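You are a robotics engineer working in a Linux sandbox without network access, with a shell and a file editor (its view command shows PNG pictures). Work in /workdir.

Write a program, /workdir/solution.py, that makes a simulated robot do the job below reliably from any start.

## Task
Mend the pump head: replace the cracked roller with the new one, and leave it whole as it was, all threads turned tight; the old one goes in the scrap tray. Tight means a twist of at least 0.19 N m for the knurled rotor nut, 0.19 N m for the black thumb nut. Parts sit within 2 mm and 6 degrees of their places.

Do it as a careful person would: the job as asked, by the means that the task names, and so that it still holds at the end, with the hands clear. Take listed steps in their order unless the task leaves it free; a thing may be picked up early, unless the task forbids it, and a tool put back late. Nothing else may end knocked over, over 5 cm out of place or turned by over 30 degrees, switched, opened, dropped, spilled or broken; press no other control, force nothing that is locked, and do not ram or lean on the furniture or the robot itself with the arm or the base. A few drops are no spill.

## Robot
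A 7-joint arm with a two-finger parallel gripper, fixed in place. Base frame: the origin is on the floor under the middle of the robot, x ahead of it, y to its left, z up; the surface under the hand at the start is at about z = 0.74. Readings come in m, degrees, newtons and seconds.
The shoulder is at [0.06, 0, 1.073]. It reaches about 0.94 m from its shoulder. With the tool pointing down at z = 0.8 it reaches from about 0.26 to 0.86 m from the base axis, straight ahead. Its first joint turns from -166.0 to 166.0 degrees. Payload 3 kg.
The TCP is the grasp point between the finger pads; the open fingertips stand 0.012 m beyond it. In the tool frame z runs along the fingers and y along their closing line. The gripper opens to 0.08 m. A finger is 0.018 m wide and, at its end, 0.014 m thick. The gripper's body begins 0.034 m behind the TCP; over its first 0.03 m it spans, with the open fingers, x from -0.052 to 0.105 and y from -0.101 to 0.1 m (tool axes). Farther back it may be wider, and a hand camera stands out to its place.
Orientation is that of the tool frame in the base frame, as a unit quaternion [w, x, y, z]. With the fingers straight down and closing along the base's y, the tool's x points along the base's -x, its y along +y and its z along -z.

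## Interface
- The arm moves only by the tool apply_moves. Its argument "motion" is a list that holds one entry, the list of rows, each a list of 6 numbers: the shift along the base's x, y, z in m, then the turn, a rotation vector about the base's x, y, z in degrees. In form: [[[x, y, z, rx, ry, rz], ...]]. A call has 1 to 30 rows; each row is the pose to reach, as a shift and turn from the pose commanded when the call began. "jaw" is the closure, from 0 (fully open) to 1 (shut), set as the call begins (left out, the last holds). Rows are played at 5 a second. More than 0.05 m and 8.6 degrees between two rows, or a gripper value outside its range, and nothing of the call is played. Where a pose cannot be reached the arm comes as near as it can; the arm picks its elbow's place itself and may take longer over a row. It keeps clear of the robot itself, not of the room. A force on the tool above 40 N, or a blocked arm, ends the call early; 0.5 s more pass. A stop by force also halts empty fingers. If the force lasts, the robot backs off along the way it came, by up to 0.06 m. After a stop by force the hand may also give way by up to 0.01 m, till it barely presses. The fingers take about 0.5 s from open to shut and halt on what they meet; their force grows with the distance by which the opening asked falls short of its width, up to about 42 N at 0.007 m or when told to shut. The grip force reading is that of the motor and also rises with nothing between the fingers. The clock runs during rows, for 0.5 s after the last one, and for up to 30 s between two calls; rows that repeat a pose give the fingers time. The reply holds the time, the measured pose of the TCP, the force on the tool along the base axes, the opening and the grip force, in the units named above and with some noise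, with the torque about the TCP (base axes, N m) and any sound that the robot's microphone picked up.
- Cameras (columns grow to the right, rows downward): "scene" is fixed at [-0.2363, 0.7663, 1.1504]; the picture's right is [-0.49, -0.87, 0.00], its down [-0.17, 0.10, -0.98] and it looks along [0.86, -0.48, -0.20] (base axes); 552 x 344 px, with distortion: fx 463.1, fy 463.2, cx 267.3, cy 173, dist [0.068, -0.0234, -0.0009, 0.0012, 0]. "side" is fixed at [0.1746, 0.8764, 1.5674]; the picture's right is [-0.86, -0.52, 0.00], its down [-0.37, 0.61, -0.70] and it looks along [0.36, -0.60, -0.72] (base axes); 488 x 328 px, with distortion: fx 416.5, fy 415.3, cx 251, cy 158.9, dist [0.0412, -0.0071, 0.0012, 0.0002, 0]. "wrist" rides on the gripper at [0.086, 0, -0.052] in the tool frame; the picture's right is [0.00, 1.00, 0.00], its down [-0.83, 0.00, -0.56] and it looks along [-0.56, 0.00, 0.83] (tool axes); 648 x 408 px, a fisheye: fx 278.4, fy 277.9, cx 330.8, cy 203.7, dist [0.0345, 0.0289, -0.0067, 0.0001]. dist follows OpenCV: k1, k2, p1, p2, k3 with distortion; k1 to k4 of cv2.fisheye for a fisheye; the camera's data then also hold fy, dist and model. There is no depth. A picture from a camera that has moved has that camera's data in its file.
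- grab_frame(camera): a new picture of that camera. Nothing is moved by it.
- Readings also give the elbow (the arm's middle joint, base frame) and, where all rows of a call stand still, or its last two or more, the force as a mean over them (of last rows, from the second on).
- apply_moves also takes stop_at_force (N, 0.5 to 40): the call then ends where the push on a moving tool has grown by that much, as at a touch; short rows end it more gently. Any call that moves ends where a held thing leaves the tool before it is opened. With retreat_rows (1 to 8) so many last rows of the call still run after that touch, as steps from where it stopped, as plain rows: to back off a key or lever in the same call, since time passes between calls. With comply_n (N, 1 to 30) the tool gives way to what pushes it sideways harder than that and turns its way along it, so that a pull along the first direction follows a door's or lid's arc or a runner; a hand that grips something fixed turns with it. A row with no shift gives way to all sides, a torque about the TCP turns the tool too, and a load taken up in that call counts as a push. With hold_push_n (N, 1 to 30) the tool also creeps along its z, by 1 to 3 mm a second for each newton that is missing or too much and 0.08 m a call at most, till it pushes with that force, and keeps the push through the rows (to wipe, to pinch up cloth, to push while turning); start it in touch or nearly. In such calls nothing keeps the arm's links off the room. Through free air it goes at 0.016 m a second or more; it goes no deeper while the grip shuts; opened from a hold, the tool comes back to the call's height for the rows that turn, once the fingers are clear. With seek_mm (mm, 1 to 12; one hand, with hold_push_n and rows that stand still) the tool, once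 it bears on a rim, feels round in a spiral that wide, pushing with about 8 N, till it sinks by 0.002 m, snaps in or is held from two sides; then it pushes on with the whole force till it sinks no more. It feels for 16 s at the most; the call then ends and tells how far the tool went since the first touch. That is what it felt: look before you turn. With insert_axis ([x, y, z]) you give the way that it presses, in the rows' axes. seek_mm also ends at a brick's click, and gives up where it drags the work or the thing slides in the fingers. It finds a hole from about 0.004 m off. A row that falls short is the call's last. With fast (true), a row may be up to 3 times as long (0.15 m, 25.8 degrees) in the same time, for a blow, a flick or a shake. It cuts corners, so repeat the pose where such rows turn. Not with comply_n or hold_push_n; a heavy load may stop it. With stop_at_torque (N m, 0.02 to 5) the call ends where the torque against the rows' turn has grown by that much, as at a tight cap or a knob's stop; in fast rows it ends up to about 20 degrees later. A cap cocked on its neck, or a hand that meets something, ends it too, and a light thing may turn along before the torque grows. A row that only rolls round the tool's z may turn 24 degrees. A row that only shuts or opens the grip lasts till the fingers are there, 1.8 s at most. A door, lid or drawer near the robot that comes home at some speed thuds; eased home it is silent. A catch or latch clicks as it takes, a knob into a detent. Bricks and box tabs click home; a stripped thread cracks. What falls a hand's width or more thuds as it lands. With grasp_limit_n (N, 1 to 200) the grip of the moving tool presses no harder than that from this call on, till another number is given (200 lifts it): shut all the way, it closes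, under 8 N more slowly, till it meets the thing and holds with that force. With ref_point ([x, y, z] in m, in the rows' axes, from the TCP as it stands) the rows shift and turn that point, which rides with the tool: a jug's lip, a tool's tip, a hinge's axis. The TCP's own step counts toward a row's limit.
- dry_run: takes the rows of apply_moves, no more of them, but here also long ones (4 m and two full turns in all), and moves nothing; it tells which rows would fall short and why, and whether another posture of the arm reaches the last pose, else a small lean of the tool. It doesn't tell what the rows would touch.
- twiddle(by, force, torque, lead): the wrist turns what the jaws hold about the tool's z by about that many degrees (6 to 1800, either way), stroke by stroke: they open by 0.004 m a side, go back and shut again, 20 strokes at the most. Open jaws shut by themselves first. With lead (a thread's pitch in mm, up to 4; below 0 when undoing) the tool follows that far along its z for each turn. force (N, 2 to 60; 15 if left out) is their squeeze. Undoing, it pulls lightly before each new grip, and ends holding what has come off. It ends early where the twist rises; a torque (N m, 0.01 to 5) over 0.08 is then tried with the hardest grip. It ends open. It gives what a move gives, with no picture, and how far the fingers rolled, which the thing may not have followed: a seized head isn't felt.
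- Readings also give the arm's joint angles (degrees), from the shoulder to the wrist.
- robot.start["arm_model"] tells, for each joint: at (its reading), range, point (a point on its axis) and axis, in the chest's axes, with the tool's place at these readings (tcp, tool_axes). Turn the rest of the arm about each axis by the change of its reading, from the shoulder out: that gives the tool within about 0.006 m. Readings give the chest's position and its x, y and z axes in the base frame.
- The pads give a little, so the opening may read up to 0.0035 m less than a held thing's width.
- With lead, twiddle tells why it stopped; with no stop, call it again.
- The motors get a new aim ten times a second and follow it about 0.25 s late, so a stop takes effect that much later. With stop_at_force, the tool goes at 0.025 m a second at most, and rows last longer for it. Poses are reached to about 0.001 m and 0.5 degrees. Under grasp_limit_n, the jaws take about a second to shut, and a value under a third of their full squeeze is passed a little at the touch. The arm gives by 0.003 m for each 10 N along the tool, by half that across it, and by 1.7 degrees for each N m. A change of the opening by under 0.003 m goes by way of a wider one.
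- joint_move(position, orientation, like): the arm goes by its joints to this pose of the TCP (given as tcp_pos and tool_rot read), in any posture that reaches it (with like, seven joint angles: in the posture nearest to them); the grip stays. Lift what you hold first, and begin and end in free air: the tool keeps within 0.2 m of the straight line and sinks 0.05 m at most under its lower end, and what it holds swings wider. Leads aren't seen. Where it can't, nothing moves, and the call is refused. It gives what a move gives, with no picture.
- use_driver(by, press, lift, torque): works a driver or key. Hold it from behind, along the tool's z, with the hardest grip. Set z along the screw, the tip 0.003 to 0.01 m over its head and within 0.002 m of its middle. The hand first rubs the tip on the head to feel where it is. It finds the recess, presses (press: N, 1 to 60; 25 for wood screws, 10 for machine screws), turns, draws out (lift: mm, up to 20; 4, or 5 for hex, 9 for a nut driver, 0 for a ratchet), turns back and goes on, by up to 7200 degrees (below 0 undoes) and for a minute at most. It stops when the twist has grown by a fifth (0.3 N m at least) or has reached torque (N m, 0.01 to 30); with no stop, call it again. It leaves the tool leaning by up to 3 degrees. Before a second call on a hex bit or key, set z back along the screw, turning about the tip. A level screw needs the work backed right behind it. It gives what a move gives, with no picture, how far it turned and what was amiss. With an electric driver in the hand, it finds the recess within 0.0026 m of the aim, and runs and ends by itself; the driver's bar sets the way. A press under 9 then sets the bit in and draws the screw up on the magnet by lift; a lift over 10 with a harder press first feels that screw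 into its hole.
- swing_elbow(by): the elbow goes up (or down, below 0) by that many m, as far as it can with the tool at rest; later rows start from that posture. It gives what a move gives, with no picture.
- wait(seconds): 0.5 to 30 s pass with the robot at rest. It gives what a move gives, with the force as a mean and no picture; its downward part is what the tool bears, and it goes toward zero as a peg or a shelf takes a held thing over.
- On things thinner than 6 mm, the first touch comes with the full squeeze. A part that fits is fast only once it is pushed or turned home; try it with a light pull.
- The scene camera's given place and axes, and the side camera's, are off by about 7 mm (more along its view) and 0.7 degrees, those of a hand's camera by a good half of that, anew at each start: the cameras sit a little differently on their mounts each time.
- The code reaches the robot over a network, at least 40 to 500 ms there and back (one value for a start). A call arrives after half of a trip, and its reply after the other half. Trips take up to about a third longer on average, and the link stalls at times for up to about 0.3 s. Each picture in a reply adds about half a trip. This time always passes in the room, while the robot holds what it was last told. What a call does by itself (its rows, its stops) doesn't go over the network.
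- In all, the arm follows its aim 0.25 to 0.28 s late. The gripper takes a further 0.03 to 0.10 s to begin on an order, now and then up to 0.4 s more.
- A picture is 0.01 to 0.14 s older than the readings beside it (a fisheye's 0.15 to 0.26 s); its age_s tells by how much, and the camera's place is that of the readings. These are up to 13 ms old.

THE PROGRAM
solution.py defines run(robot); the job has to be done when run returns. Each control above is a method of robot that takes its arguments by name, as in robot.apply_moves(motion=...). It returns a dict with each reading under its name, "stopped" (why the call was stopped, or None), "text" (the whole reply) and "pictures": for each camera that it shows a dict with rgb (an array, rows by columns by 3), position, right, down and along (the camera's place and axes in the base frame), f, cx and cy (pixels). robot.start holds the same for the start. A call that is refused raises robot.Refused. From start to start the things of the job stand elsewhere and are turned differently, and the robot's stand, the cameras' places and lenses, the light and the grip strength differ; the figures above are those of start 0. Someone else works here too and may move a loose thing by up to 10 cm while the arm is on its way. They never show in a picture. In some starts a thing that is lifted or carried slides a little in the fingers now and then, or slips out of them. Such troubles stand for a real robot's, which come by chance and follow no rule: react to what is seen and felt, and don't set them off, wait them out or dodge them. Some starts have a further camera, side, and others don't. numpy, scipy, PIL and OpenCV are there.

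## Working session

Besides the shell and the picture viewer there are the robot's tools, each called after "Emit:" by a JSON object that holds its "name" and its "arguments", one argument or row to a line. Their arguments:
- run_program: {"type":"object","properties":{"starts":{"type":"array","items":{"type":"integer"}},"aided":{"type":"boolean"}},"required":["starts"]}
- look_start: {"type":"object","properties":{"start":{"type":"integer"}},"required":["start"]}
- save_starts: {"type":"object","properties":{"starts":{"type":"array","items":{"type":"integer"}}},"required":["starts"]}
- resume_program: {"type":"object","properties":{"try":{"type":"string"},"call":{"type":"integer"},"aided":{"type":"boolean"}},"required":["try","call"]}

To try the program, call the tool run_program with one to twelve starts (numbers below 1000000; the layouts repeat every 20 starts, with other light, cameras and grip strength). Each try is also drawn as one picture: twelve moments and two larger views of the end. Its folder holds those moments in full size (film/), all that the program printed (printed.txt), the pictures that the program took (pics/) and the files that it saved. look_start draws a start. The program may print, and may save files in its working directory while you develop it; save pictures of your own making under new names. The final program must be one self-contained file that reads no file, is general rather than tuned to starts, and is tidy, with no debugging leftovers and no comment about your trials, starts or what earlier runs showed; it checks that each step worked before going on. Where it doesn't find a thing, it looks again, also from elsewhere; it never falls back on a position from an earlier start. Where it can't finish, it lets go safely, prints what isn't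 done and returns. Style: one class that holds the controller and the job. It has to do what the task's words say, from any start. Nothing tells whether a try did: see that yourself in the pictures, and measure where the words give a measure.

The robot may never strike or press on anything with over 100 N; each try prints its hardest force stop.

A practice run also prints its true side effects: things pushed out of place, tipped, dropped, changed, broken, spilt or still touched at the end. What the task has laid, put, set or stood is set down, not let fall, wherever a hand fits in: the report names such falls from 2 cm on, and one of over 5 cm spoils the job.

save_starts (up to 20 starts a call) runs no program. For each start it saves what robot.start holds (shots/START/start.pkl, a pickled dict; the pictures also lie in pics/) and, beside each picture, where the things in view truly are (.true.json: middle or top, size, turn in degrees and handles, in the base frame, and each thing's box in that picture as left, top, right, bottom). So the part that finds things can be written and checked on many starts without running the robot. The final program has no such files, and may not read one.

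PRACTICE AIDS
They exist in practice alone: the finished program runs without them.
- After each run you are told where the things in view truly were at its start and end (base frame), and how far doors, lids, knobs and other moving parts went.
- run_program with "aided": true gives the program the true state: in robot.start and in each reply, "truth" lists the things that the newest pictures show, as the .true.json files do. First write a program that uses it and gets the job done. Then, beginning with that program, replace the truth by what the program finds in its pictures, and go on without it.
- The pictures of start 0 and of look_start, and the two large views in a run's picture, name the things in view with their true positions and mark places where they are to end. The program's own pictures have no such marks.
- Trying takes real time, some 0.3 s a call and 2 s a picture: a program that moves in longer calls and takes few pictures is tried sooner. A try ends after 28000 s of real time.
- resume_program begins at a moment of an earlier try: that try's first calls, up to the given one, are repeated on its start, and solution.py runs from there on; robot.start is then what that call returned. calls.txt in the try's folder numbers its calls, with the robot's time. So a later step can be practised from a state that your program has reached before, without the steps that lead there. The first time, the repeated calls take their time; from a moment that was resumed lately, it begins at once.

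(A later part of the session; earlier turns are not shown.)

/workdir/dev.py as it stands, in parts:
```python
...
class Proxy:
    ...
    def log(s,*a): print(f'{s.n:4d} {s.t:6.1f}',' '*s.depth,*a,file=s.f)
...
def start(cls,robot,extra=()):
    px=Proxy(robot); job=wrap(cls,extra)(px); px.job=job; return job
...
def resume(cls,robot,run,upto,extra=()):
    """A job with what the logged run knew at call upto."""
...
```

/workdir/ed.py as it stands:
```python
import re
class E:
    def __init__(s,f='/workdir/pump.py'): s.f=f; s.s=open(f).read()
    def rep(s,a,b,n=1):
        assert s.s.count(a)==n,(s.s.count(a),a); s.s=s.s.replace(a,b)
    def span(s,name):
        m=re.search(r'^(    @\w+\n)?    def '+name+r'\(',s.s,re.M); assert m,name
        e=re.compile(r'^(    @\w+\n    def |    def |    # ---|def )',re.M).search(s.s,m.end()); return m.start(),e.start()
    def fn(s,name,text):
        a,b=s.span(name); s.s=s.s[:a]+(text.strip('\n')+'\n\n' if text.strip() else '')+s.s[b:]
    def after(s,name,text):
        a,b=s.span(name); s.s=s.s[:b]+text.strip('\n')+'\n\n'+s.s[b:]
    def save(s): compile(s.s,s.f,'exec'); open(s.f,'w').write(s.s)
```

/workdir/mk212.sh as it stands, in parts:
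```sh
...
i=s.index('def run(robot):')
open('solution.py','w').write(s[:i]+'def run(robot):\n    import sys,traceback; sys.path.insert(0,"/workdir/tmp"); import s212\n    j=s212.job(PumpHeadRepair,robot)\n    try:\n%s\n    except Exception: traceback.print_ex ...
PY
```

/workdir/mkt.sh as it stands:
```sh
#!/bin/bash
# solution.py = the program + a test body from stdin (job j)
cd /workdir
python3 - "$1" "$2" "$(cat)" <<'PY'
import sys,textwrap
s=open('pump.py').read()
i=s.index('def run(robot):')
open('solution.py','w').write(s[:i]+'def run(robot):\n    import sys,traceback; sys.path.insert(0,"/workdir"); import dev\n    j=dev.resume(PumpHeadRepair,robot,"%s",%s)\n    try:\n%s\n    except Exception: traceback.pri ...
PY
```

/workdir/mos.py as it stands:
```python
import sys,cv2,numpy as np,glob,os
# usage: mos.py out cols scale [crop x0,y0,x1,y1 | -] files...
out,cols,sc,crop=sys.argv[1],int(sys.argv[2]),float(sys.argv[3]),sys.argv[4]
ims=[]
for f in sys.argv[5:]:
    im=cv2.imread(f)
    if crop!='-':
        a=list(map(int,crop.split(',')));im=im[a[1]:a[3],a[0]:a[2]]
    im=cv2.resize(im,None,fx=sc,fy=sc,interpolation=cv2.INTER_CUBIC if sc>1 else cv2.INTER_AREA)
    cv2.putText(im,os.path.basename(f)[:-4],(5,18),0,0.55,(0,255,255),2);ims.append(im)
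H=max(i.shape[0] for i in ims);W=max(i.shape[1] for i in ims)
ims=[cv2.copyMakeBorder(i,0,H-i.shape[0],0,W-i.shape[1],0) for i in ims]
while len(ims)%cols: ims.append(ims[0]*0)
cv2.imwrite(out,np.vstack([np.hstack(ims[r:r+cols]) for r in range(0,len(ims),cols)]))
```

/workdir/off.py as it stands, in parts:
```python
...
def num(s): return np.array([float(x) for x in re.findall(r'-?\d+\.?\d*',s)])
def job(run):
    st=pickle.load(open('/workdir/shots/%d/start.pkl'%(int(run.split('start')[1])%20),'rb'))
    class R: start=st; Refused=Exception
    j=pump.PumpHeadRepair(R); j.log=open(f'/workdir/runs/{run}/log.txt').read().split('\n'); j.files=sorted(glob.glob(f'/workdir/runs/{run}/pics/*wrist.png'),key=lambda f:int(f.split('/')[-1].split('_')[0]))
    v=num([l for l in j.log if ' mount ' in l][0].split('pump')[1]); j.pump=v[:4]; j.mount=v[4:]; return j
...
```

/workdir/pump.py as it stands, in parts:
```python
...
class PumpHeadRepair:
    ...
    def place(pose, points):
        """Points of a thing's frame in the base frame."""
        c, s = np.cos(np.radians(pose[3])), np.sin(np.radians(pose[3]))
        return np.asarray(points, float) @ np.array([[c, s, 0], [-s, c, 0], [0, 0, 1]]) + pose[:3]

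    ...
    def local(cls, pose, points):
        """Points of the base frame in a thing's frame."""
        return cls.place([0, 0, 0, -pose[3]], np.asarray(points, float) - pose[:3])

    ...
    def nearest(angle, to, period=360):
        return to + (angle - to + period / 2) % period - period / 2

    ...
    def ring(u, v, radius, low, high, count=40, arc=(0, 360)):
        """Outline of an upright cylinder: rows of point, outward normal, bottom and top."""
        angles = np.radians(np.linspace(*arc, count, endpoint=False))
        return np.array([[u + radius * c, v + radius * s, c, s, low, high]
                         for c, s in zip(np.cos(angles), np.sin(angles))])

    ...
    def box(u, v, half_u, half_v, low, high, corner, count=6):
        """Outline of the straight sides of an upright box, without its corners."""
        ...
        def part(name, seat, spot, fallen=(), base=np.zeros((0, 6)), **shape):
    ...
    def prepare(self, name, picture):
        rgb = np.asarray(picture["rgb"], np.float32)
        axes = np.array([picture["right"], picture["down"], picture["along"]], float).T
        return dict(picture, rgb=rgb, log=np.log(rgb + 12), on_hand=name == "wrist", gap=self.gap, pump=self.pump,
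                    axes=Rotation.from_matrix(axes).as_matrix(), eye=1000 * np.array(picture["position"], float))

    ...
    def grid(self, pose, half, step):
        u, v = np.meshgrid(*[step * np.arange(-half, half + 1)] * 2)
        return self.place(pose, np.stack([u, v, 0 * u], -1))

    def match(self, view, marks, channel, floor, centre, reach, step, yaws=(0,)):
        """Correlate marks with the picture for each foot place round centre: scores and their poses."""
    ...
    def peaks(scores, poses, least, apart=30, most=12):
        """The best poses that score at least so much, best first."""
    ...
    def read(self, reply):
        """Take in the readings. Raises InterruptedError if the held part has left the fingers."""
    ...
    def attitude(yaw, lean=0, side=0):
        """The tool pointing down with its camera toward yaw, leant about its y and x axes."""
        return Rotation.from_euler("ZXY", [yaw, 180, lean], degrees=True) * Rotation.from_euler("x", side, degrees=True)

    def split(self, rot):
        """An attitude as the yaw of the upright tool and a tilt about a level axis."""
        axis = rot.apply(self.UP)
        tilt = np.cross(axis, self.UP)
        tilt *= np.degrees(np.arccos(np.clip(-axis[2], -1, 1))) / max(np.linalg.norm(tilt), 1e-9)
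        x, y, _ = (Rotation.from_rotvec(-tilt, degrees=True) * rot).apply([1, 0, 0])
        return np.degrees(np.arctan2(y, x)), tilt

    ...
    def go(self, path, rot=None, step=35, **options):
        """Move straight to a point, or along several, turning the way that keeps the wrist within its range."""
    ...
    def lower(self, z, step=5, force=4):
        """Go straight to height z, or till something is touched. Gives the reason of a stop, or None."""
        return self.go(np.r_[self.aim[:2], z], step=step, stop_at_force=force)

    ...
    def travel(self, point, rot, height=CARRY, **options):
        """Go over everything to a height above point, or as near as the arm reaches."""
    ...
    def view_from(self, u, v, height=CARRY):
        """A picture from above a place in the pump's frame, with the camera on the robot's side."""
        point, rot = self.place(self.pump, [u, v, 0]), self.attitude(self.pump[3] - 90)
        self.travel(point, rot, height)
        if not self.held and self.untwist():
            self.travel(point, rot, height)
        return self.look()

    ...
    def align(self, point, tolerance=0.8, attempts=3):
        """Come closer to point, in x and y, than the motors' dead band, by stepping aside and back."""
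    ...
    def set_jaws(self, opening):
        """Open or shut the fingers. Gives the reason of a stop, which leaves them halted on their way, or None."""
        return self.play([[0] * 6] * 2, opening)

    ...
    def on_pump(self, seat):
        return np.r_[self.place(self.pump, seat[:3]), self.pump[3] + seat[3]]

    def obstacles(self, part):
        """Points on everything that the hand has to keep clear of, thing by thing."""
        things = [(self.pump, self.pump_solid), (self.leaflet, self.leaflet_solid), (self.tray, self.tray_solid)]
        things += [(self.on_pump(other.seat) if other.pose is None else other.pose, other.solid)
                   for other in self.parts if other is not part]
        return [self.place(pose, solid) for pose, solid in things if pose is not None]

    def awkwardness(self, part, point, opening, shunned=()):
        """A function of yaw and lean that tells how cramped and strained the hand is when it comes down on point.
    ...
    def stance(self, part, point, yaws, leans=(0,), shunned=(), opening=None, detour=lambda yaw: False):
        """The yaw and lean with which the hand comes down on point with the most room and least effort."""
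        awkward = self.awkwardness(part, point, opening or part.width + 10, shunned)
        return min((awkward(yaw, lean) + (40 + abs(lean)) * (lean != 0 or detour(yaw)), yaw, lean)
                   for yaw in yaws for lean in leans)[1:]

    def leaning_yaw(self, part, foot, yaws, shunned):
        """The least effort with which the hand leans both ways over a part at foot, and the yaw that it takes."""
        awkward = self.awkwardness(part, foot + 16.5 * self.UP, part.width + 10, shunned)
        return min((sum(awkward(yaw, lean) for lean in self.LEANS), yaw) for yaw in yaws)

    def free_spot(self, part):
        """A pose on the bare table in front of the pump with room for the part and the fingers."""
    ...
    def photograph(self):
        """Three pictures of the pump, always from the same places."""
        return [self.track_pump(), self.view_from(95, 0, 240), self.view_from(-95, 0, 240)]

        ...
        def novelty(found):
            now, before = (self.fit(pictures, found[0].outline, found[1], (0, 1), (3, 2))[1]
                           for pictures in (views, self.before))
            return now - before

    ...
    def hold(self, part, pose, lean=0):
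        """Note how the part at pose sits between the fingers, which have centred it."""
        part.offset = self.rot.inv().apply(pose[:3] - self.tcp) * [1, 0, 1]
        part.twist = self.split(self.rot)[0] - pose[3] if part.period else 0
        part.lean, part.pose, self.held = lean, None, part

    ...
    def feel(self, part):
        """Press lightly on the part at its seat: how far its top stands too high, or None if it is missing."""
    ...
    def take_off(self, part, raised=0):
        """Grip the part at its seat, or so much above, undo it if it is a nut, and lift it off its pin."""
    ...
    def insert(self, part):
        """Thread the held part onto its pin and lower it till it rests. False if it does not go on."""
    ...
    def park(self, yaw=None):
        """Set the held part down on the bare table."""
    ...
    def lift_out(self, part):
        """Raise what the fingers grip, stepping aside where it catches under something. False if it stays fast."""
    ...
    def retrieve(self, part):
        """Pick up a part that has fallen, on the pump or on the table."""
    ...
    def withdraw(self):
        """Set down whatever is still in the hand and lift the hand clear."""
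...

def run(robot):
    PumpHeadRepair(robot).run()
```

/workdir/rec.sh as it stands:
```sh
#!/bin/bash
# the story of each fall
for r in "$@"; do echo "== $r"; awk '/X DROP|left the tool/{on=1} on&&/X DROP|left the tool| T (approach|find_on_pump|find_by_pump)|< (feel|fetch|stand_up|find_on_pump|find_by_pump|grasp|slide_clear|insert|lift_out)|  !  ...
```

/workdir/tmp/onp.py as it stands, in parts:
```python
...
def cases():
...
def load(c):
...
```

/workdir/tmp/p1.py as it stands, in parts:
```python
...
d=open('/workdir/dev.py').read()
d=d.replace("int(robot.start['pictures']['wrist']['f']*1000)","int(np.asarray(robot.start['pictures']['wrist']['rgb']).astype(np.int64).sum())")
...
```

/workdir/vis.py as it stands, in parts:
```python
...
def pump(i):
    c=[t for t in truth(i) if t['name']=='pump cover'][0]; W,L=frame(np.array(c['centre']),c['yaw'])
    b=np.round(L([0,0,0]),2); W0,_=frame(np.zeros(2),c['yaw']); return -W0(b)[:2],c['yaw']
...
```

View /workdir/tmp/m.png

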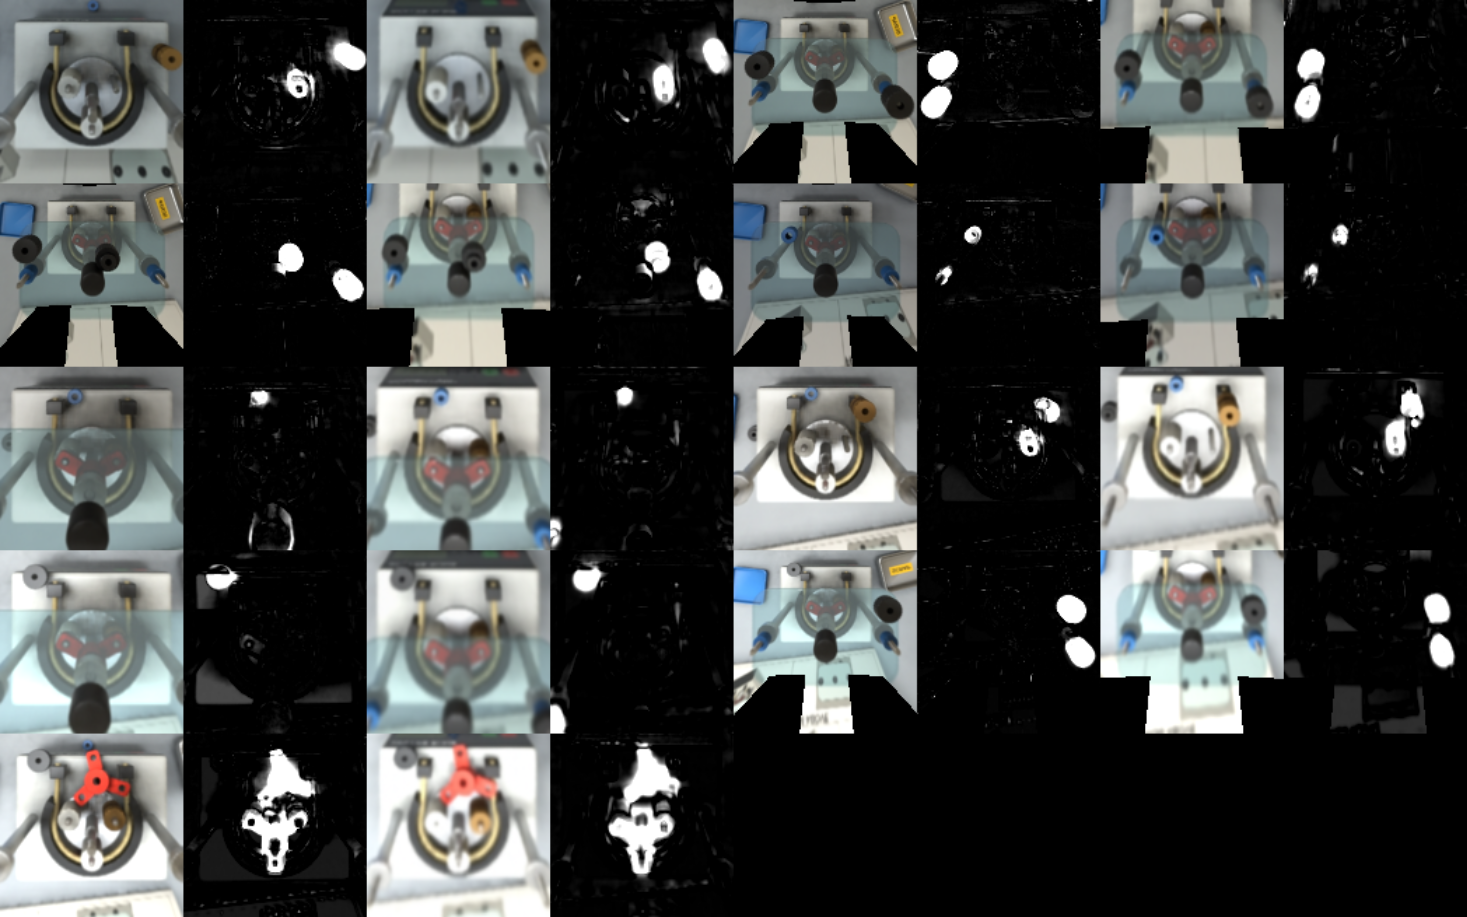

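```bash
cd /workdir && a=$(ls runs/046_start187/pics/*_wrist.png | awk -F/ '{n=$4+0; if(n>=434&&n<=440||n>=523&&n<=532)print}' | head -6); b=$(ls runs/046_start193/pics/*_wrist.png | awk -F/ '{n=$4+0; if(n>=845&&n<=880)print}' | head -6); echo $a $b; python3 mos.py tmp/m2.png 4 1.4 190,30,470,270 $a $b
```

```text
runs/046_start187/pics/434_wrist.png runs/046_start187/pics/437_wrist.png runs/046_start187/pics/440_wrist.png runs/046_start187/pics/523_wrist.png runs/046_start187/pics/526_wrist.png runs/046_start193/pics/846_wrist.png runs/046_start193/pics/854_wrist.png runs/046_start193/pics/857_wrist.png runs/046_start193/pics/860_wrist.png runs/046_start193/pics/863_wrist.png runs/046_start193/pics/869_wrist.png
```

View /workdir/tmp/m2.png

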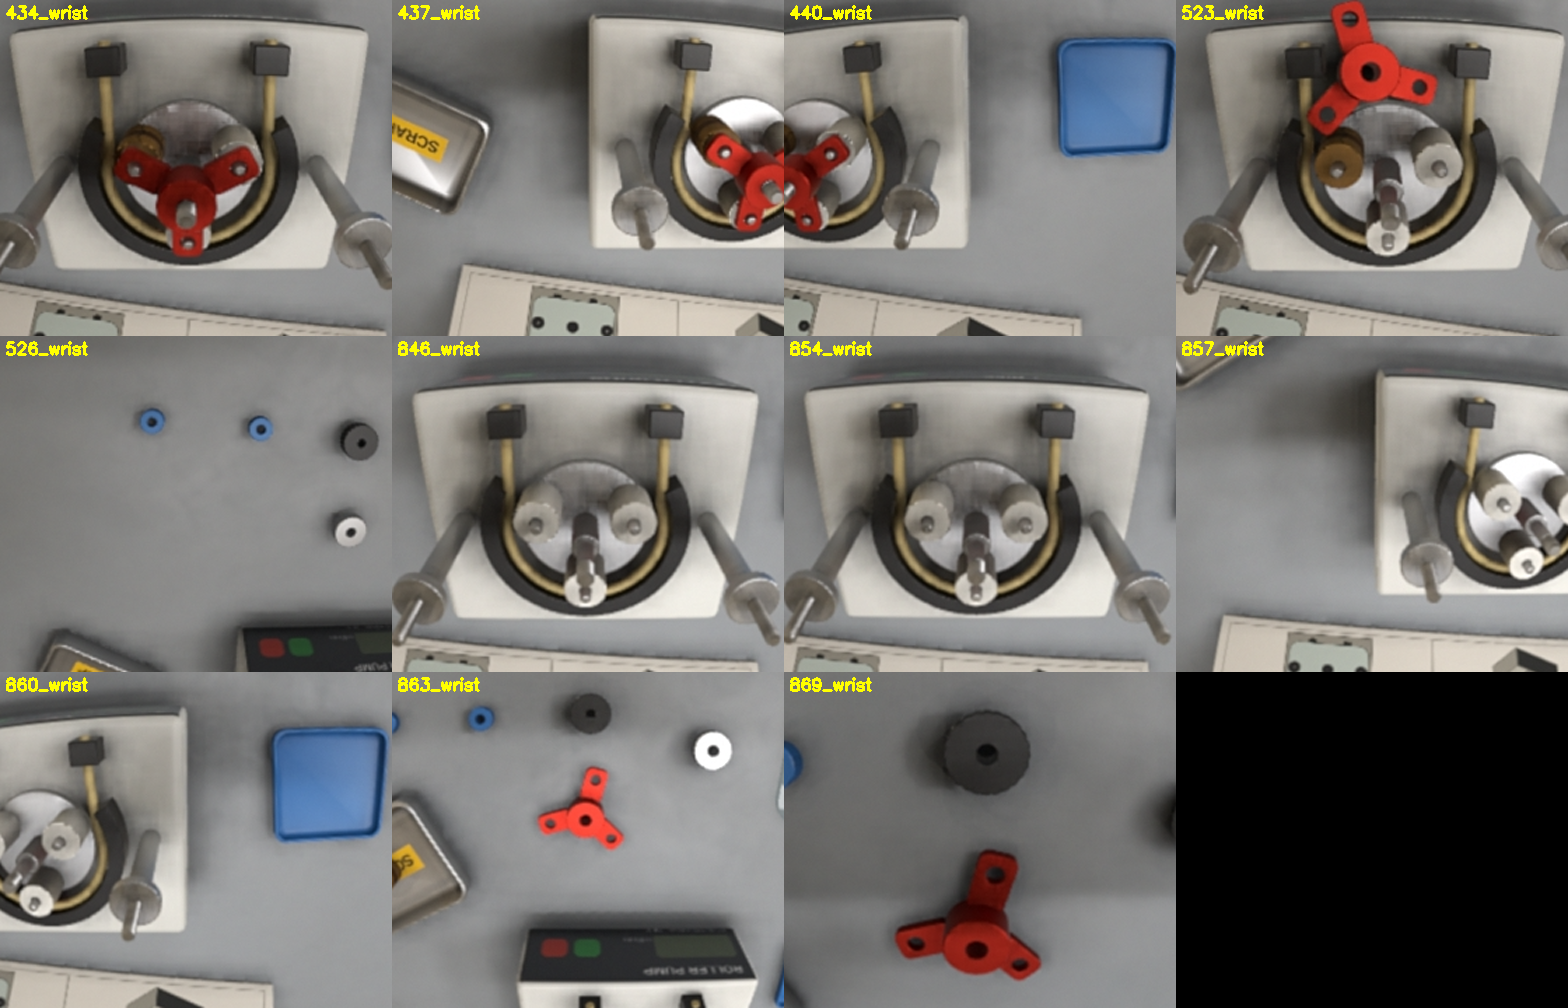

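```bash
cd /workdir && python3 - <<'P'
from ed import E
e=E()
# the planner may put the point anywhere in the tool's frame
e.rep('''        """A function of yaw and lean that tells how cramped and strained the hand is when it comes down on point.

        The shunned pairs of yaw and lean have failed there before.
        """''','''        """A function of yaw and lean that tells how cramped and strained the hand is when it comes down on point.

        It may also take a shift of the TCP from point. The shunned pairs of yaw and lean have failed there before.
        """''')
e.rep('''        def cost(yaw, lean):
            rot = self.attitude(yaw, lean)
            wrist = point - 207 * rot.apply(self.UP)
            rooms = [room(rot.inv().apply(thing)) for thing in things]''','''        def cost(yaw, lean, shift=0):
            axes = self.attitude(yaw, lean).as_matrix()
            wrist = point - 207 * axes[:, 2]
            rooms = [room((thing - shift) @ axes) for thing in things]''')
e.rep("np.arcsin(rot.apply(self.UP) @ outward / distance)","np.arcsin(axes[:, 2] @ outward / distance)")
e.rep('''    ARM_GAP = 26           # the opening of the fingers round an arm of the rotor plate
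''','')
e.rep('''    LEANS = (50, -35) ''','''    SLANTS = (0, -15, 15, -30, 30, 45)   # leans at which the hand reaches for a fallen part
    LEANS = (50, -35) ''')
e.fn('handles','''
    def handles(self, part, posture, pose):
        """Ways to grip a fallen part, whose posture may be unknown.

        Each gives a point, the tool's yaw, the width there, and the fingertips' height over the point for a good hold.
        """
        lying = posture is not None and posture.lying
        middle = pose[:3] + (part.width if lying else part.top) / 2 * self.UP
        if lying:
            return [(middle, pose[3] + turn + back, width, height) for back in (0, 180)
                    for turn, width, height in ((0, part.width, -3), (90, max(part.top, 12), part.width / 2 - 9))]
        width, height = (np.hypot(part.width, part.top), -7) if posture is None else (part.width, part.top / 2 - 7)
        round_grips = [(middle, yaw, width, height) for yaw in self.pump[3] + self.YAWS]
        if part is not self.plate:
            return round_grips
        if posture is None:
            u, v, _ = self.local(self.pump, middle)
            pose, = self.peaks(*self.match(self.view_from(u, v + 50), part.marks, part.channel, part.floor, middle,
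                                           12, 1.5, range(0, 120, 5)), 0, most=1)
        arm_grips = [(self.place([*pose[:2], middle[2], yaw], [30, 0, 0]), yaw + back, 16, -7)
                     for yaw in pose[3] + np.arange(0, 360, 120) for back in (0, 180)]
        return arm_grips + round_grips * (posture is part)

    def best_grip(self, part, posture, pose, shunned):
        """The point, yaw, lean and opening with which the fingers get best at a fallen part."""
        grips = []
        for point, yaw, width, height in self.handles(part, posture, pose):
            for play, risk in ((8, 0), (4, 25)):
                awkward = self.awkwardness(part, point + (height + self.FINGERTIP) * self.UP, width + play, shunned)
                for lean, off in product(self.SLANTS, (0, -4, 4, -7, 7)):
                    shift = self.place([0, 0, 0, yaw], [off, 0, 0])
                    cost = np.mean([awkward(yaw, lean, shift + above * self.UP) for above in (0, 12)])
                    grips.append((cost + (40 + abs(lean)) * (lean != 0) + risk + off ** 2,
                                  point + shift, yaw, lean, width + play))
        return min(grips, key=lambda grip: grip[0])[1:]
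''')
e.fn('fetch','''
    def fetch(self, part, posture, pose, shunned):
        """Grip a fallen part, however it lies, and set it down on the open table. False if that does not work."""
        middle, yaw, lean, opening = self.best_grip(part, posture, pose, shunned)
        part.spot = self.OPEN_TABLE
        part.home = self.free_spot(part)
        _, axis = self.leaning_yaw(part, part.home[:3], self.pump[3] + self.YAWS, shunned)
        shunned.append((yaw, lean))
        self.travel(middle, self.attitude(yaw, lean), opening=opening)
        if self.touch_down(middle + 5 * self.UP):
            self.go(self.aim + self.UP)
        if self.tcp[2] > middle[2] + self.FINGERTIP + min(part.top / 2, 8) + 1:
            return False
        if self.set_jaws(0) or self.gap < 5:
            self.vacant.append(pose)
        elif self.lift_out(part):
            shunned.clear()
            self.hold(part, np.r_[self.tcp - (part.radius + 16) * self.UP, 0], lean)
            # A lying part, gripped by its sides or by its ends, comes to lie along the way that the hand will lean.
            yaws = axis + np.array((0, 180) if self.grips(part) else (90, 270))
            self.park(self.stance(part, part.home[:3] + 16.5 * self.UP, yaws, (lean,))[0])
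            return True
        else:
            self.lower(middle[2] + 5, step=3, force=3)
        self.set_jaws(opening)
        return False
''')
e.fn('slide_clear','''
    def roomier_way(self, part, foot):
        """The short, free and level way from foot to the place with the most room, or None if it gains little."""
        things = np.vstack(self.obstacles(part))
        things = things[(things[:, 2] > foot[2] + 7) & (np.hypot(*(things - foot).T[:2]) < 80)]
        ways = np.vstack(self.grid([0, 0, 0, self.pump[3]], 10, 2))
        paths = foot + ways[:, None] * np.linspace(0, 1, 7)[:, None]
        room = np.linalg.norm(paths[..., None, :2] - things[:, :2], axis=-1).min(-1, initial=40)
        gain = (room[:, -1] - room[0, 0]) * (room.min(1) > room[0, 0] - 2) - 0.05 * np.linalg.norm(ways, axis=1)
        height = foot[2] - self.pump[2]
        if height > self.DECK / 2:
            gain *= (abs(self.local(self.pump, paths[:, -1])[:, :2]) + 6 < self.HOUSING).all(1)
        return ways[gain.argmax()] if gain.max() > 2 and height < self.DECK + 25 else None

    def slide_clear(self, part, posture, pose):
        """Draw a fallen part to a roomier place, with a light press on its top. Gives whether it has."""
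        way = self.roomier_way(part, pose[:3])
        if way is None:
            return False
        top = pose[:3] + (part.width if posture and posture.lying else part.top) * self.UP
        awkward, presses = self.awkwardness(part, top, 0), []
        for yaw, lean, along, across in product(self.pump[3] + self.YAWS, self.SLANTS, (0, -5, 5), (0, -10, 10)):
            edge = self.attitude(yaw, lean).apply([-9 * np.sign(lean), across, self.FINGERTIP])
            shift = self.place([0, 0, 0, yaw], [along, 0, 0]) - edge
            cost = awkward(yaw, lean, shift) + awkward(yaw, lean, shift + way)
            presses.append((cost + (40 + abs(lean)) * (lean != 0) + along ** 2 + abs(across), top + shift, yaw, lean))
        _, point, yaw, lean = min(presses, key=lambda press: press[0])
        self.travel(point, self.attitude(yaw, lean), opening=0)
        if not self.touch_down(point - 8 * self.UP) or self.tcp[2] > point[2] + 10:
            return False
        self.play([np.r_[share * way, 0, 0, 0] for share in np.r_[0, np.linspace(0, 1, 15)]],
                  hold_push_n=3, insert_axis=[0, 0, -1])
        return True
''')
e.after('align','''
    def touch_down(self, point):
        """Come down closely on point. Gives the reason of a stop, as at a touch on the way, or None."""
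        stop = self.go(point + 30 * self.UP, step=4, stop_at_force=3)
        if not stop:
            self.align(point)
        return stop or self.lower(point[2], step=2, force=3)
''')
e.rep("from itertools import chain","from itertools import chain, product")
e.rep("self.slide_clear(part, found[1])","self.slide_clear(part, *found)")
e.rep('''            else:
                shunned.append((yaw, lean))
        raise RuntimeError(f"the {part.name} could not be picked up")''','''            else:
                shunned.append((yaw, lean))
            if len(shunned) % 3 == 2 and part is not self.cover and self.slide_clear(part, posture, part.pose):
                shunned.clear()
        raise RuntimeError(f"the {part.name} could not be picked up")''')
e.rep('''        return max((found for found in fits if found and novelty(found) > 0.3), key=novelty, default=None)''',
'''        fits = [found for found in fits if found and found[1][2] > self.pump[2] + self.DECK - 5]
        return max((found for found in fits if novelty(found) > 0.3), key=novelty, default=None)''')
e.rep('''                print(slip)
                fast = not part.thread
''','''                print(slip)
                fast = False
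''')
e.save()
P
python3 - <<'P'
import numpy as np,pump
print(pump.PumpHeadRepair.attitude(0,30).apply([[-9,0,12.3],[9,0,12.3]]))
P
cat off.py | head -40; grep -n "emptied" pump.py
```

```text
[[-1.64422863e+00 -1.85559860e-15 -1.51521125e+01]
 [ 1.39442286e+01 -7.53416484e-16 -6.15211247e+00]]
"""Offline harness: a job object with the calibration of a logged run, and its pictures."""
import re,glob,json,pickle,cv2,importlib,numpy as np,pump
np.set_printoptions(precision=1,suppress=True,linewidth=200)
def num(s): return np.array([float(x) for x in re.findall(r'-?\d+\.?\d*',s)])
def job(run):
    st=pickle.load(open('/workdir/shots/%d/start.pkl'%(int(run.split('start')[1])%20),'rb'))
    class R: start=st; Refused=Exception
    j=pump.PumpHeadRepair(R); j.log=open(f'/workdir/runs/{run}/log.txt').read().split('\n'); j.files=sorted(glob.glob(f'/workdir/runs/{run}/pics/*wrist.png'),key=lambda f:int(f.split('/')[-1].split('_')[0]))
    v=num([l for l in j.log if ' mount ' in l][0].split('pump')[1]); j.pump=v[:4]; j.mount=v[4:]; return j
def view(j,n,gap=None):
    f=j.files[n]; d=json.load(open(f[:-4]+'.json')); d['rgb']=cv2.imread(f)[:,:,::-1].copy()
    i=[k for k,l in enumerate(j.log) if l.endswith(f'. picture {n}')][0]
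    j.gap=gap or float(re.search(r'w=(\S+)',[l for l in j.log[:i] if ' w=' in l][-1])[1]); return j.prepare('wrist',d)
812:        emptied = np.linalg.norm(np.cross(points - seat, ray), axis=-1) < (part.radius + 2) * np.linalg.norm(ray)
816:        tops = (scores == ndimage.maximum_filter(scores, 5)) & (scores > 0.18) & resting & ~emptied
```

```bash
cd /workdir && python3 - <<'P'
from ed import E
e=E()
e.rep('''        self.vacant = []   # places that look changed since then, but where the part is not
''','''        self.vacant = []   # places that look changed since then, but where the part is not
        self.was_seated = True   # whether those pictures show the part on its seat
''')
e.rep("(scores > 0.18) & resting & ~emptied","(scores > 0.18) & resting & ~(emptied & self.was_seated)")
e.rep('''        self.before, self.vacant, raised = self.photograph(), [], 0
''','''        self.before, self.vacant, self.was_seated = self.photograph(), [], True
        raised = 0
''')
e.rep('''        self.before, self.vacant, raised, missing = self.photograph(), [part.pose], None, False
''','''        self.before, self.vacant, self.was_seated = self.photograph(), [part.pose], False
        raised, missing = None, False
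''')
e.save()
P
cat > tmp/pl.py <<'P'
import sys,time; sys.path.insert(0,'/workdir')
from off import *
def setup(run,state):
    j=job(run)
    for l in j.log:
        if re.search(r' tray \[',l): j.tray=num(l.split('tray')[1])[:4]
        if re.search(r' rotor \[',l): j.plate.seat=num(l.split('rotor')[1])
    j.new_roller.pose=j.on_pump([-200,-200,0,0])
    for k,p in enumerate([*j.thumb_nuts,*j.spacers,j.cover,j.rotor_nut,j.plate,j.old_roller][:state]): p.pose=j.on_pump([-300,-300+5*k,0,0])
    return j
def show(j,part,posture,loc):
    pose=j.on_pump(loc); t=time.time()
    pt,yaw,lean,op=j.best_grip(part,posture,pose,[])
    h=part.top/2-7
    c=j.awkwardness(part,pt+(h+12.3)*j.UP,op)(yaw,lean)
    w=j.roomier_way(part,pose[:3])
    print(part.name,loc,'grip',j.local(j.pump,pt),round(j.nearest(yaw-j.pump[3],0)),lean,op,'cost %.0f'%c,'%.1fs'%(time.time()-t),'way to',None if w is None else j.local(j.pump,pose[:3]+w))
j=setup('046_start191',5)
for loc in ([-15,-52,73,0],[0,-52,73,0],[0,-68,73,0],[15,-62,73,0],[62,-55,73,0],[70,55,73,0]): show(j,j.rotor_nut,j.rotor_nut,loc)
j=setup('046_start195',2)
for loc in ([14,-63.5,73,0],[0,-68,73,0],[60,-65,73,0]): show(j,j.spacers[0],j.spacers[0],loc)
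j=setup('046_start186',2)
show(j,j.spacers[0],j.spacers[0],[148.2,-79.7,4.5,0])
j=setup('046_start187',6)
for loc in ([8,-57,73,54],[0,-68,73,30]): show(j,j.plate,j.plate,loc)
P
python3 tmp/pl.py
```

```text
rotor nut [-15, -52, 73, 0] grip [-15.  -56.   79.5] -90 0 33.6 cost 392 1.3s way to [ -1. -66.  73.]
rotor nut [0, -52, 73, 0] grip [  0.  -56.   79.5] -90 0 29.6 cost 302 0.7s way to [  0. -66.  73.]
rotor nut [0, -68, 73, 0] grip [  0.  -75.   79.5] -90 0 33.6 cost 120 0.7s way to None
rotor nut [15, -62, 73, 0] grip [ 13.2 -68.8  79.5] -105 0 33.6 cost 296 0.8s way to [  1. -66.  73.]
rotor nut [62, -55, 73, 0] grip [ 64.8 -57.8  79.5] -45 -15 33.6 cost 114 0.8s way to [ 82. -67.  73.]
rotor nut [70, 55, 73, 0] grip [70.  55.  79.5] -120 0 33.6 cost 152 0.8s way to [76. 57. 73.]
spacer [14, -63.5, 73, 0] grip [ 14.  -70.5  77. ] 90 45 24 cost 485 1.0s way to [ 12.  -67.5  73. ]
spacer [0, -68, 73, 0] grip [ -0. -72.  77.] 90 45 24 cost 321 1.0s way to None
spacer [60, -65, 73, 0] grip [ 63.9 -66.   77. ] 165 45 24 cost 496 1.0s way to None
spacer [148.2, -79.7, 4.5, 0] grip [152.1 -80.7   8.5] -15 0 24 cost 287 1.0s way to [168.2 -69.7   4.5]
rotor plate [8, -57, 73, 54] grip [ 20.2 -84.4  81.5] -66 0 24 cost 110 0.9s way to [  0. -43.  73.]
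rotor plate [0, -68, 73, 30] grip [ -0.  -98.   81.5] -90 0 24 cost 0 0.9s way to None
```

```bash
cd /workdir && python3 - <<'P'
from ed import E
e=E()
e.rep('''        solids = [self.box(0, 0, *self.HOUSING, 0, 74, 0, 24), clamps, race, *rotor, *tube]
        solids += [self.ring(self.POST * s, 0, radius, 0, top, 16)
                   for s in both for radius, top in ((12, 148), (3, self.STUD_TOP))]
        self.pump_solid = np.vstack(solids)[:, [0, 1, 5]]
''','''        posts = [self.ring(self.POST * s, 0, radius, 0, top, 16)
                 for s in both for radius, top in ((12, 148), (3, self.STUD_TOP))]
        self.head_solid = np.vstack([clamps, race, *rotor, *tube, *posts])[:, [0, 1, 5]]
        self.housing_solid = self.box(0, 0, *self.HOUSING, 0, self.DECK, 0, 24)[:, [0, 1, 5]]
''')
e.rep('''        things = [(self.pump, self.pump_solid), (self.leaflet, self.leaflet_solid), (self.tray, self.tray_solid)]
''','''        things = [(self.pump, self.housing_solid), (self.pump, self.head_solid),
                  (self.leaflet, self.leaflet_solid), (self.tray, self.tray_solid)]
''')
e.rep("self.pump_solid = np.vstack([self.pump_solid, pins","self.head_solid = np.vstack([self.head_solid, pins")
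e.fn('roomier_way','''
    def roomier_way(self, part, foot):
        """The short, free and level way from foot to the place with the most room, or None if it gains little."""
        ways = np.vstack(self.grid([0, 0, 0, self.pump[3]], 10, 2))
        paths = foot + ways[:, None] * np.linspace(0, 1, 7)[:, None]
        walls = [thing[(thing[:, 2] > foot[2] + 7) & (np.hypot(*(thing - foot).T[:2]) < 80), :2]
                 for thing in self.obstacles(part)]
        room = np.array([np.linalg.norm(paths[..., None, :2] - wall, axis=-1).min(-1, initial=40) for wall in walls])
        gain = np.log1p(room[..., -1]).sum(0) - np.log1p(room[:, 0, 0]).sum() - np.linalg.norm(ways, axis=1) / 500
        gain *= room.min(axis=(0, 2)) > room[:, 0, 0].min() - 2
        height = foot[2] - self.pump[2]
        if height > self.DECK / 2:
            gain *= (abs(self.local(self.pump, paths[:, -1])[:, :2]) + 6 < self.HOUSING).all(1)
        return ways[gain.argmax()] if gain.max() > 0.1 and height < self.DECK + 25 else None
''')
e.save()
P
grep -n pump_solid pump.py; python3 tmp/pl.py; cat tmp/sy.py
```

```text
rotor nut [-15, -52, 73, 0] grip [-15.  -56.   79.5] -90 0 33.6 cost 422 0.8s way to [ -1. -66.  73.]
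rotor nut [0, -52, 73, 0] grip [  0.  -52.   79.5] 90 0 29.6 cost 318 0.7s way to [  0. -66.  73.]
rotor nut [0, -68, 73, 0] grip [  0.  -75.   79.5] -90 0 33.6 cost 177 0.7s way to None
rotor nut [15, -62, 73, 0] grip [ 13.2 -68.8  79.5] -105 0 33.6 cost 353 0.8s way to [  1. -66.  73.]
rotor nut [62, -55, 73, 0] grip [ 64.8 -57.8  79.5] -45 -15 33.6 cost 195 0.8s way to [ 82. -67.  73.]
rotor nut [70, 55, 73, 0] grip [70.  55.  79.5] -135 15 33.6 cost 102 0.8s way to [76. 57. 73.]
spacer [14, -63.5, 73, 0] grip [ 14.  -70.5  77. ] 90 45 24 cost 576 1.1s way to [  0.  -67.5  73. ]
spacer [0, -68, 73, 0] grip [ -0. -72.  77.] 90 45 24 cost 404 1.0s way to None
spacer [60, -65, 73, 0] grip [ 63.9 -66.   77. ] 165 45 24 cost 532 1.0s way to [ 80. -67.  73.]
spacer [148.2, -79.7, 4.5, 0] grip [152.1 -80.7   8.5] -15 0 24 cost 287 1.0s way to [168.2 -69.7   4.5]
rotor plate [8, -57, 73, 54] grip [ 21.8 -88.1  81.5] -66 0 24 cost 98 0.9s way to [ -0. -67.  73.]
rotor plate [0, -68, 73, 30] grip [ -0.  -98.   81.5] -90 0 24 cost 0 0.9s way to None
import sys,pickle,importlib.util,numpy as np,glob,re
sys.path.insert(0,'/workdir'); import off
def mod(f):
    s=importlib.util.spec_from_file_location('m',f); m=importlib.util.module_from_spec(s); s.loader.exec_module(m); return m
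A,B=mod('old/pump_v11.py'),mod('pump.py')
for run in sorted(glob.glob('runs/0{}*'.format('41')))+sorted(glob.glob('runs/036*')):
    L=open(run+'/log.txt').read().split('\n'); g=lambda k:[off.num(l.split(k)[1]) for l in L if re.search(' '+k+r' \[',l)]
    if not g('cracked'): continue
    out=[]
    for M in (A,B):
        class R: start=pickle.load(open('shots/%d/start.pkl'%(int(run.split('start')[1])%20),'rb'))
        j=M.PumpHeadRepair(R); j.pump=g('pump')[0][:4]; j.leaflet=g('leaflet')[0][:4] if g('leaflet') else None; j.tray=g('tray')[0][:4]
        r=[]
        for p in j.parts[:5]: p.pose=j.on_pump([*p.spot,0,0])
        r.append(j.seat_yaw(j.rotor_nut)); j.rotor_nut.pose=j.on_pump([*j.rotor_nut.spot,0,0])
        j.plate.seat=g('rotor')[0]; r.append(j.seat_yaw(j.plate)); j.plate.pose=j.on_pump([*j.plate.spot,0,0])
        seat=g('cracked')[0]; j.old_roller.seat=seat; j.new_roller.seat=seat.copy(); j.new_roller.pose=j.on_pump([110,-175,0,0])
        rim=j.ring(0,0,11,0,104,16)[:,[0,1,5]]; s=seat[:3]*[1,1,0]
        j.pump_solid=np.vstack([j.pump_solid]+[j.place([0,0,0,t],s)+rim for t in(120,240)]+([s+j.ring(0,0,3,0,111.5,8)[:,[0,1,5]]] if M is B else []))
        r.append(j.seat_yaw(j.old_roller)); out.append(np.round(np.array(r)-j.pump[3]))
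    print(run,seat[:2],*out,'' if (out[0]==out[1]).all() else 'DIFF')
```

```bash
cd /workdir && sed -i 's/j.pump_solid=np.vstack(\[j.pump_solid\]+/k="head_solid" if M is B else "pump_solid"; j.__dict__[k]=np.vstack([j.__dict__[k]]+/' tmp/sy.py && python3 tmp/sy.py; cat >> dev.py <<'P'
def resume2(cls,robot,run,upto):
    """As resume, with the earlier pictures and the parts that are on again."""
    import re,glob,json,cv2
    j=resume(cls,robot,run,upto)
    L=[l for l in open(f'/workdir/runs/{run}/log.txt').read().split('\n') if l.split() and l.split()[0].isdigit() and int(l.split()[0])<=upto]
    files=sorted(glob.glob(f'/workdir/runs/{run}/pics/*wrist.png'),key=lambda f:int(f.split('/')[-1].split('_')[0]))
    gap=j.gap
    def view(i):
        f=files[int(L[i].split()[-1])]; d=json.load(open(f[:-4]+'.json')); d['rgb']=cv2.imread(f)[:,:,::-1].copy()
        j.gap=float(re.search(r'w=(\S+)',[l for l in L[:i] if ' w=' in l][-1])[1]); return j.prepare('wrist',d)
    pics=[i for i,l in enumerate(L) if '. picture' in l]
    a=next(i for i,l in enumerate(L) if '< find_leaflet' in l); j.first_views=[view(i) for i in pics if i>a][:6]
    a=max(i for i,l in enumerate(L) if re.search('> (remove|install)',l)); j.was_seated='> remove' in L[a]
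    b=next(i for i,l in enumerate(L) if i>a and '< track_pump' in l)
    j.before=[view(i) for i in [i for i in pics if i<b][-1:]+[i for i in pics if i>b][:2]]; j.gap=gap
    for l in L:
        m=re.search(r'< install (.*) = None',l)
        if m: next(p for p in j.parts[::-1] if p.name==m[1] and (p.pose is not None or p is j.new_roller)).pose=None
        if '< remove cracked' in l: j.old_roller.pose=j.tray+[0,0,4,0]
    if not any('> install new roller' in l for l in L): j.new_roller.pose=j.on_pump([-400,-400,0,0])
    if any(' cracked [' in l for l in L):
        s=j.old_roller.seat[:3]*[1,1,0]; rim=j.ring(0,0,11,0,104,16)[:,[0,1,5]]
        j.head_solid=np.vstack([j.head_solid,*[j.place([0,0,0,t],s)+rim for t in(120,240)],s+j.ring(0,0,3,0,111.5,8)[:,[0,1,5]]])
    return j
P
sed 's/dev.resume(/dev.resume2(/' mkt.sh > mkr.sh; chmod +x mkr.sh
python3 - <<'P'
import re
for r,n in ((191,325),(195,937),(186,264),(187,412),(193,820),(195,628)):
    L=open(f'/workdir/runs/046_start{r}/calls.txt').read().split('\n'); print(r,n,[l[:90] for l in L if re.match(rf'\s*{n}\b',l)])
P
./rec.sh runs/046_start194 | head -20
./mkr.sh 046_start191 325 <<'P'
p=j.rotor_nut; p.pose=j.on_pump([-12,-51,0,0])
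j.retrieve(p); j.park(); print('ok')
P
```

```text
runs/041_start179 [ 22.6 -12.9] [-90. 315.   0.] [-90. 315.   0.] 
runs/041_start180 [ 22.6 -12.9] [-90. 225.   0.] [-90. 225.   0.] 
runs/041_start181 [ 22.6 -12.9] [-90. 225.   0.] [-90. 225.   0.] 
runs/041_start182 [ 22.6 -12.9] [-90. 225.   0.] [-90. 225.   0.] 
runs/041_start183 [ 22.4 -13.1] [-90. 225.   0.] [-90. 225.   0.] 
runs/041_start184 [ 22.6 -12.9] [-90. 315.   0.] [-90. 315.   0.] 
runs/041_start185 [ 22.6 -12.9] [-90. 315.   0.] [-90. 315.   0.] 
runs/041_start212 [ 22.5 -13. ] [-90. 315.   0.] [-90. 315.   0.] 
runs/036_start167 [ 22.5 -13. ] [-90. 225.   0.] [-90. 225.   0.] 
runs/036_start168 [ 22.5 -13. ] [-90. 225.   0.] [-90. 225.   0.] 
runs/036_start169 [ 22.5 -13. ] [-90. 225.   0.] [-90. 225.   0.] 
runs/036_start170 [ 22.5 -13. ] [-90. 225.   0.] [-90. 225.   0.] 
runs/036_start171 [ 22.6 -12.9] [-90. 225.   0.] [-90. 225.   0.] 
runs/036_start172 [ 22.5 -13. ] [-90. 225.   0.] [-90. 225.   0.] 
runs/036_start173 [ 22.5 -13. ] [-90. 225.   0.] [-90. 225.   0.] 
runs/036_start174 [ 22.5 -13. ] [-90. 315.   0.] [-90. 315.   0.] 
runs/036_start175 [ 22.5 -13. ] [-90. 225.   0.] [-90. 225.   0.] 
runs/036_start176 [ 22.5 -13. ] [-90. 225.   0.] [-90. 225.   0.] 
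runs/036_start177 [ 22.5 -13. ] [-90. 315.   0.] [-90. 315.   0.] 
runs/036_start178 [ 22.5 -13. ] [-90. 225.   0.] [-90. 225.   0.] 
191 325 ['325 561.7 s apply_moves']
195 937 ['937 1870.5 s apply_moves']
186 264 ['264 408.1 s apply_moves']
187 412 ['412 788.7 s apply_moves']
193 820 ['820 1629.9 s apply_moves']
195 628 ['628 1273.7 s apply_moves']
== runs/046_start194
424 X DROP new roller [ 10.7 15. 171.6]
435 < feel new roller = None
444 T find_on_pump new roller None [15. 13.5 98. ] err [0. 5.3 8.1] tilt 90
450 < fetch new roller = False
460 T find_on_pump new roller lying [18. 10.6 89.9] err [ 1.1 0.1 -0. ] tilt 90
460 < slide_clear new roller = False
466 < fetch new roller = False
476 T find_on_pump new roller lying [18.3 10.9 89.6] err [ 1.5 0.1 -0.3] tilt 90
482 < fetch new roller = False
492 T find_on_pump new roller lying [18.1 10.4 89.9] err [ 1. -0.1 -0.1] tilt 90
498 < fetch new roller = False
508 T find_on_pump new roller lying [18. 10.6 90.1] err [1.1 0.1 0.2] tilt 90
512 < slide_clear new roller = True
522 T find_on_pump new roller None [13.5 15. 98. ] err [1. 6.4 8.1] tilt 90
528 < fetch new roller = False
586 < find_by_pump new roller = None
643 T find_on_pump new roller lying [18.1 10.6 89.8] err [ 1.2 -0. -0.1] tilt 90
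650 < fetch new roller = False
660 T find_on_pump new roller None [15. 13.5 98. ] err [1. 4.3 8.1] tilt 90
```

```bash
cd /workdir && cat > mkc.sh <<'S'
#!/bin/bash
# solution.py = the program + the recovery test of whichever logged case is resumed
cd /workdir
python3 - <<'PY'
s=open('pump.py').read()
i=s.index('def run(robot):')
open('solution.py','w').write(s[:i]+'def run(robot):\n    import sys; sys.path.insert(0,"/workdir"); import dev\n    dev.case(PumpHeadRepair,robot)\n')
PY
S
chmod +x mkc.sh; cat >> dev.py <<'P'
CASES=[]
def case(cls,robot):
    import re
    t=robot.start['time_s']; best=[]
    for l in open('/workdir/cases.txt'):
        run,n=l.split()[:2]; n=int(n)
        L=[x for x in open(f'/workdir/runs/{run}/log.txt') if x.split() and x.split()[0].isdigit() and int(x.split()[0])<=n]
        best.append((abs(float(L[-1].split()[1])-t),run,n,L))
    _,run,n,L=min(best); print('case',run,n,t)
    j=resume2(cls,robot,run,n)
    name=[re.search(r'> (remove|install) (.*)',l)[2].strip() for l in L if re.search('> (remove|install)',l)][-1]
    same=[p for p in j.parts if p.name==name]; k=sum(bool(re.search(f'< (remove|install) {name}',l)) for l in L)
    p=same[[0,1,1,0][k]] if len(same)>1 else same[0]
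    at=[l for l in L if 'X DROP' in l or 'left the too' in l][-1]
    u,v=[float(x) for x in re.search(r'\[([^\]]*)\]',at)[1].split()[:2]]; p.pose=j.on_pump([u,v,0,0])
    try:
        if j.was_seated or 'feel' in L[-1] or any('< feel' in l for l in L[-4:]): j.retrieve(p)
        else: j.feel(p); j.take_off(p,0) or j.retrieve(p)
        j.park(); print('RECOVERED',name)
    except Exception: traceback.print_exc(limit=-1)
    j.withdraw()
P
cat > cases.txt <<'P'
046_start191 325
046_start195 937
046_start186 264
046_start187 412
046_start193 820
046_start194 435
P
./mkc.sh
```

```text
(no output)
```

Emit:
{"name": "resume_program", "arguments": {
  "try": "046_start191",
  "call": 325,
  "aided": true
}}

```text
start 191: the program ran to its end; ended at 847 s after 125 calls; force stops 0; side effects: none; picture: runs/047_start191/film.png
truly, at the start (base frame, m): roller middle [0.12, 0.626, 0.831], turned 0.0 degrees; roller middle [0.097, 0.587, 0.831], turned 0.0 degrees; roller middle [0.094, 0.47, 0.753], turned -12.0 degrees; rotor plate middle [0.12, 0.605, 0.853], turned 0.0 degrees; pump cover middle [0.12, 0.6, 0.899], turned 0.0 degrees; nylon spacer middle [0.051, 0.6, 0.897], turned 0.0 degrees; nylon spacer middle [0.189, 0.6, 0.897], turned 0.0 degrees; knurled rotor nut middle [0.12, 0.6, 0.868], turned 0.0 degrees; black thumb nut middle [0.051, 0.6, 0.907], turned 0.0 degrees; black thumb nut middle [0.189, 0.6, 0.907], turned 0.0 degrees; cracked roller middle [0.143, 0.587, 0.831], turned 0.0 degrees; scrap top [0.372, 0.695, 0.744], turned 12.0 degrees; spares dish middle [-0.08, 0.58, 0.746], turned 6.0 degrees; roller pump middle [0.12, 0.6, 0.826], turned 0.0 degrees
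truly, at the end (base frame, m): roller middle [0.12, 0.626, 0.831], turned 0.0 degrees; roller middle [0.098, 0.587, 0.831], turned 0.0 degrees; roller middle [0.094, 0.47, 0.753], turned -12.0 degrees; rotor plate middle [0.12, 0.605, 0.853], turned 0.0 degrees; pump cover middle [-0.065, 0.386, 0.751], turned 0.0 degrees; nylon spacer middle [0.225, 0.354, 0.744], turned 0.0 degrees; nylon spacer middle [0.296, 0.355, 0.744], turned -1.0 degrees; knurled rotor nut middle [0.381, 0.399, 0.746], turned 102.0 degrees; black thumb nut middle [0.084, 0.354, 0.746], turned -169.0 degrees; black thumb nut middle [0.156, 0.354, 0.746], turned 108.0 degrees; cracked roller middle [0.143, 0.587, 0.831], turned 0.0 degrees; scrap top [0.372, 0.695, 0.744], turned 12.0 degrees; roller pump middle [0.12, 0.599, 0.826], turned 0.0 degrees; scrap tray middle [0.372, 0.695, 0.751], turned 12.0 degrees
case 046_start191 325 561.7
RECOVERED rotor nut
```

Emit:
{"name": "resume_program", "arguments": {
  "try": "046_start186",
  "call": 264,
  "aided": true
}}

```text
start 186: the program ran to its end; ended at 591 s after 99 calls; force stops 0; side effects: none; picture: runs/048_start186/film.png
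truly, at the start (base frame, m): roller middle [0.634, 0.393, 0.831], turned -45.0 degrees; roller middle [0.59, 0.381, 0.831], turned -45.0 degrees; roller middle [0.497, 0.3, 0.753], turned -145.0 degrees; rotor plate middle [0.619, 0.378, 0.853], turned -45.0 degrees; pump cover middle [0.615, 0.375, 0.899], turned -45.0 degrees; nylon spacer middle [0.566, 0.424, 0.897], turned -45.0 degrees; nylon spacer middle [0.664, 0.326, 0.897], turned -45.0 degrees; knurled rotor nut middle [0.615, 0.375, 0.868], turned -45.0 degrees; black thumb nut middle [0.566, 0.424, 0.907], turned -45.0 degrees; black thumb nut middle [0.664, 0.326, 0.907], turned -45.0 degrees; cracked roller middle [0.622, 0.35, 0.831], turned -45.0 degrees; scrap top [0.709, 0.192, 0.744], turned -59.0 degrees
truly, at the end (base frame, m): roller middle [0.633, 0.393, 0.831], turned -45.0 degrees; roller middle [0.59, 0.381, 0.831], turned -45.0 degrees; roller middle [0.497, 0.3, 0.753], turned -145.0 degrees; rotor plate middle [0.619, 0.378, 0.853], turned -45.0 degrees; pump cover middle [0.615, 0.374, 0.899], turned -45.0 degrees; nylon spacer middle [0.517, 0.129, 0.744], turned -46.0 degrees; nylon spacer middle [0.566, 0.076, 0.744], turned -45.0 degrees; knurled rotor nut middle [0.615, 0.374, 0.868], turned -45.0 degrees; black thumb nut middle [0.416, 0.225, 0.746], turned 38.0 degrees; black thumb nut middle [0.467, 0.176, 0.746], turned 41.0 degrees; cracked roller middle [0.622, 0.349, 0.831], turned -45.0 degrees; scrap top [0.708, 0.192, 0.744], turned -58.0 degrees; scrap tray middle [0.708, 0.192, 0.751], turned -58.0 degrees; roller pump middle [0.615, 0.374, 0.826], turned -45.0 degrees
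case 046_start186 264 408.1
RECOVERED spacer
```

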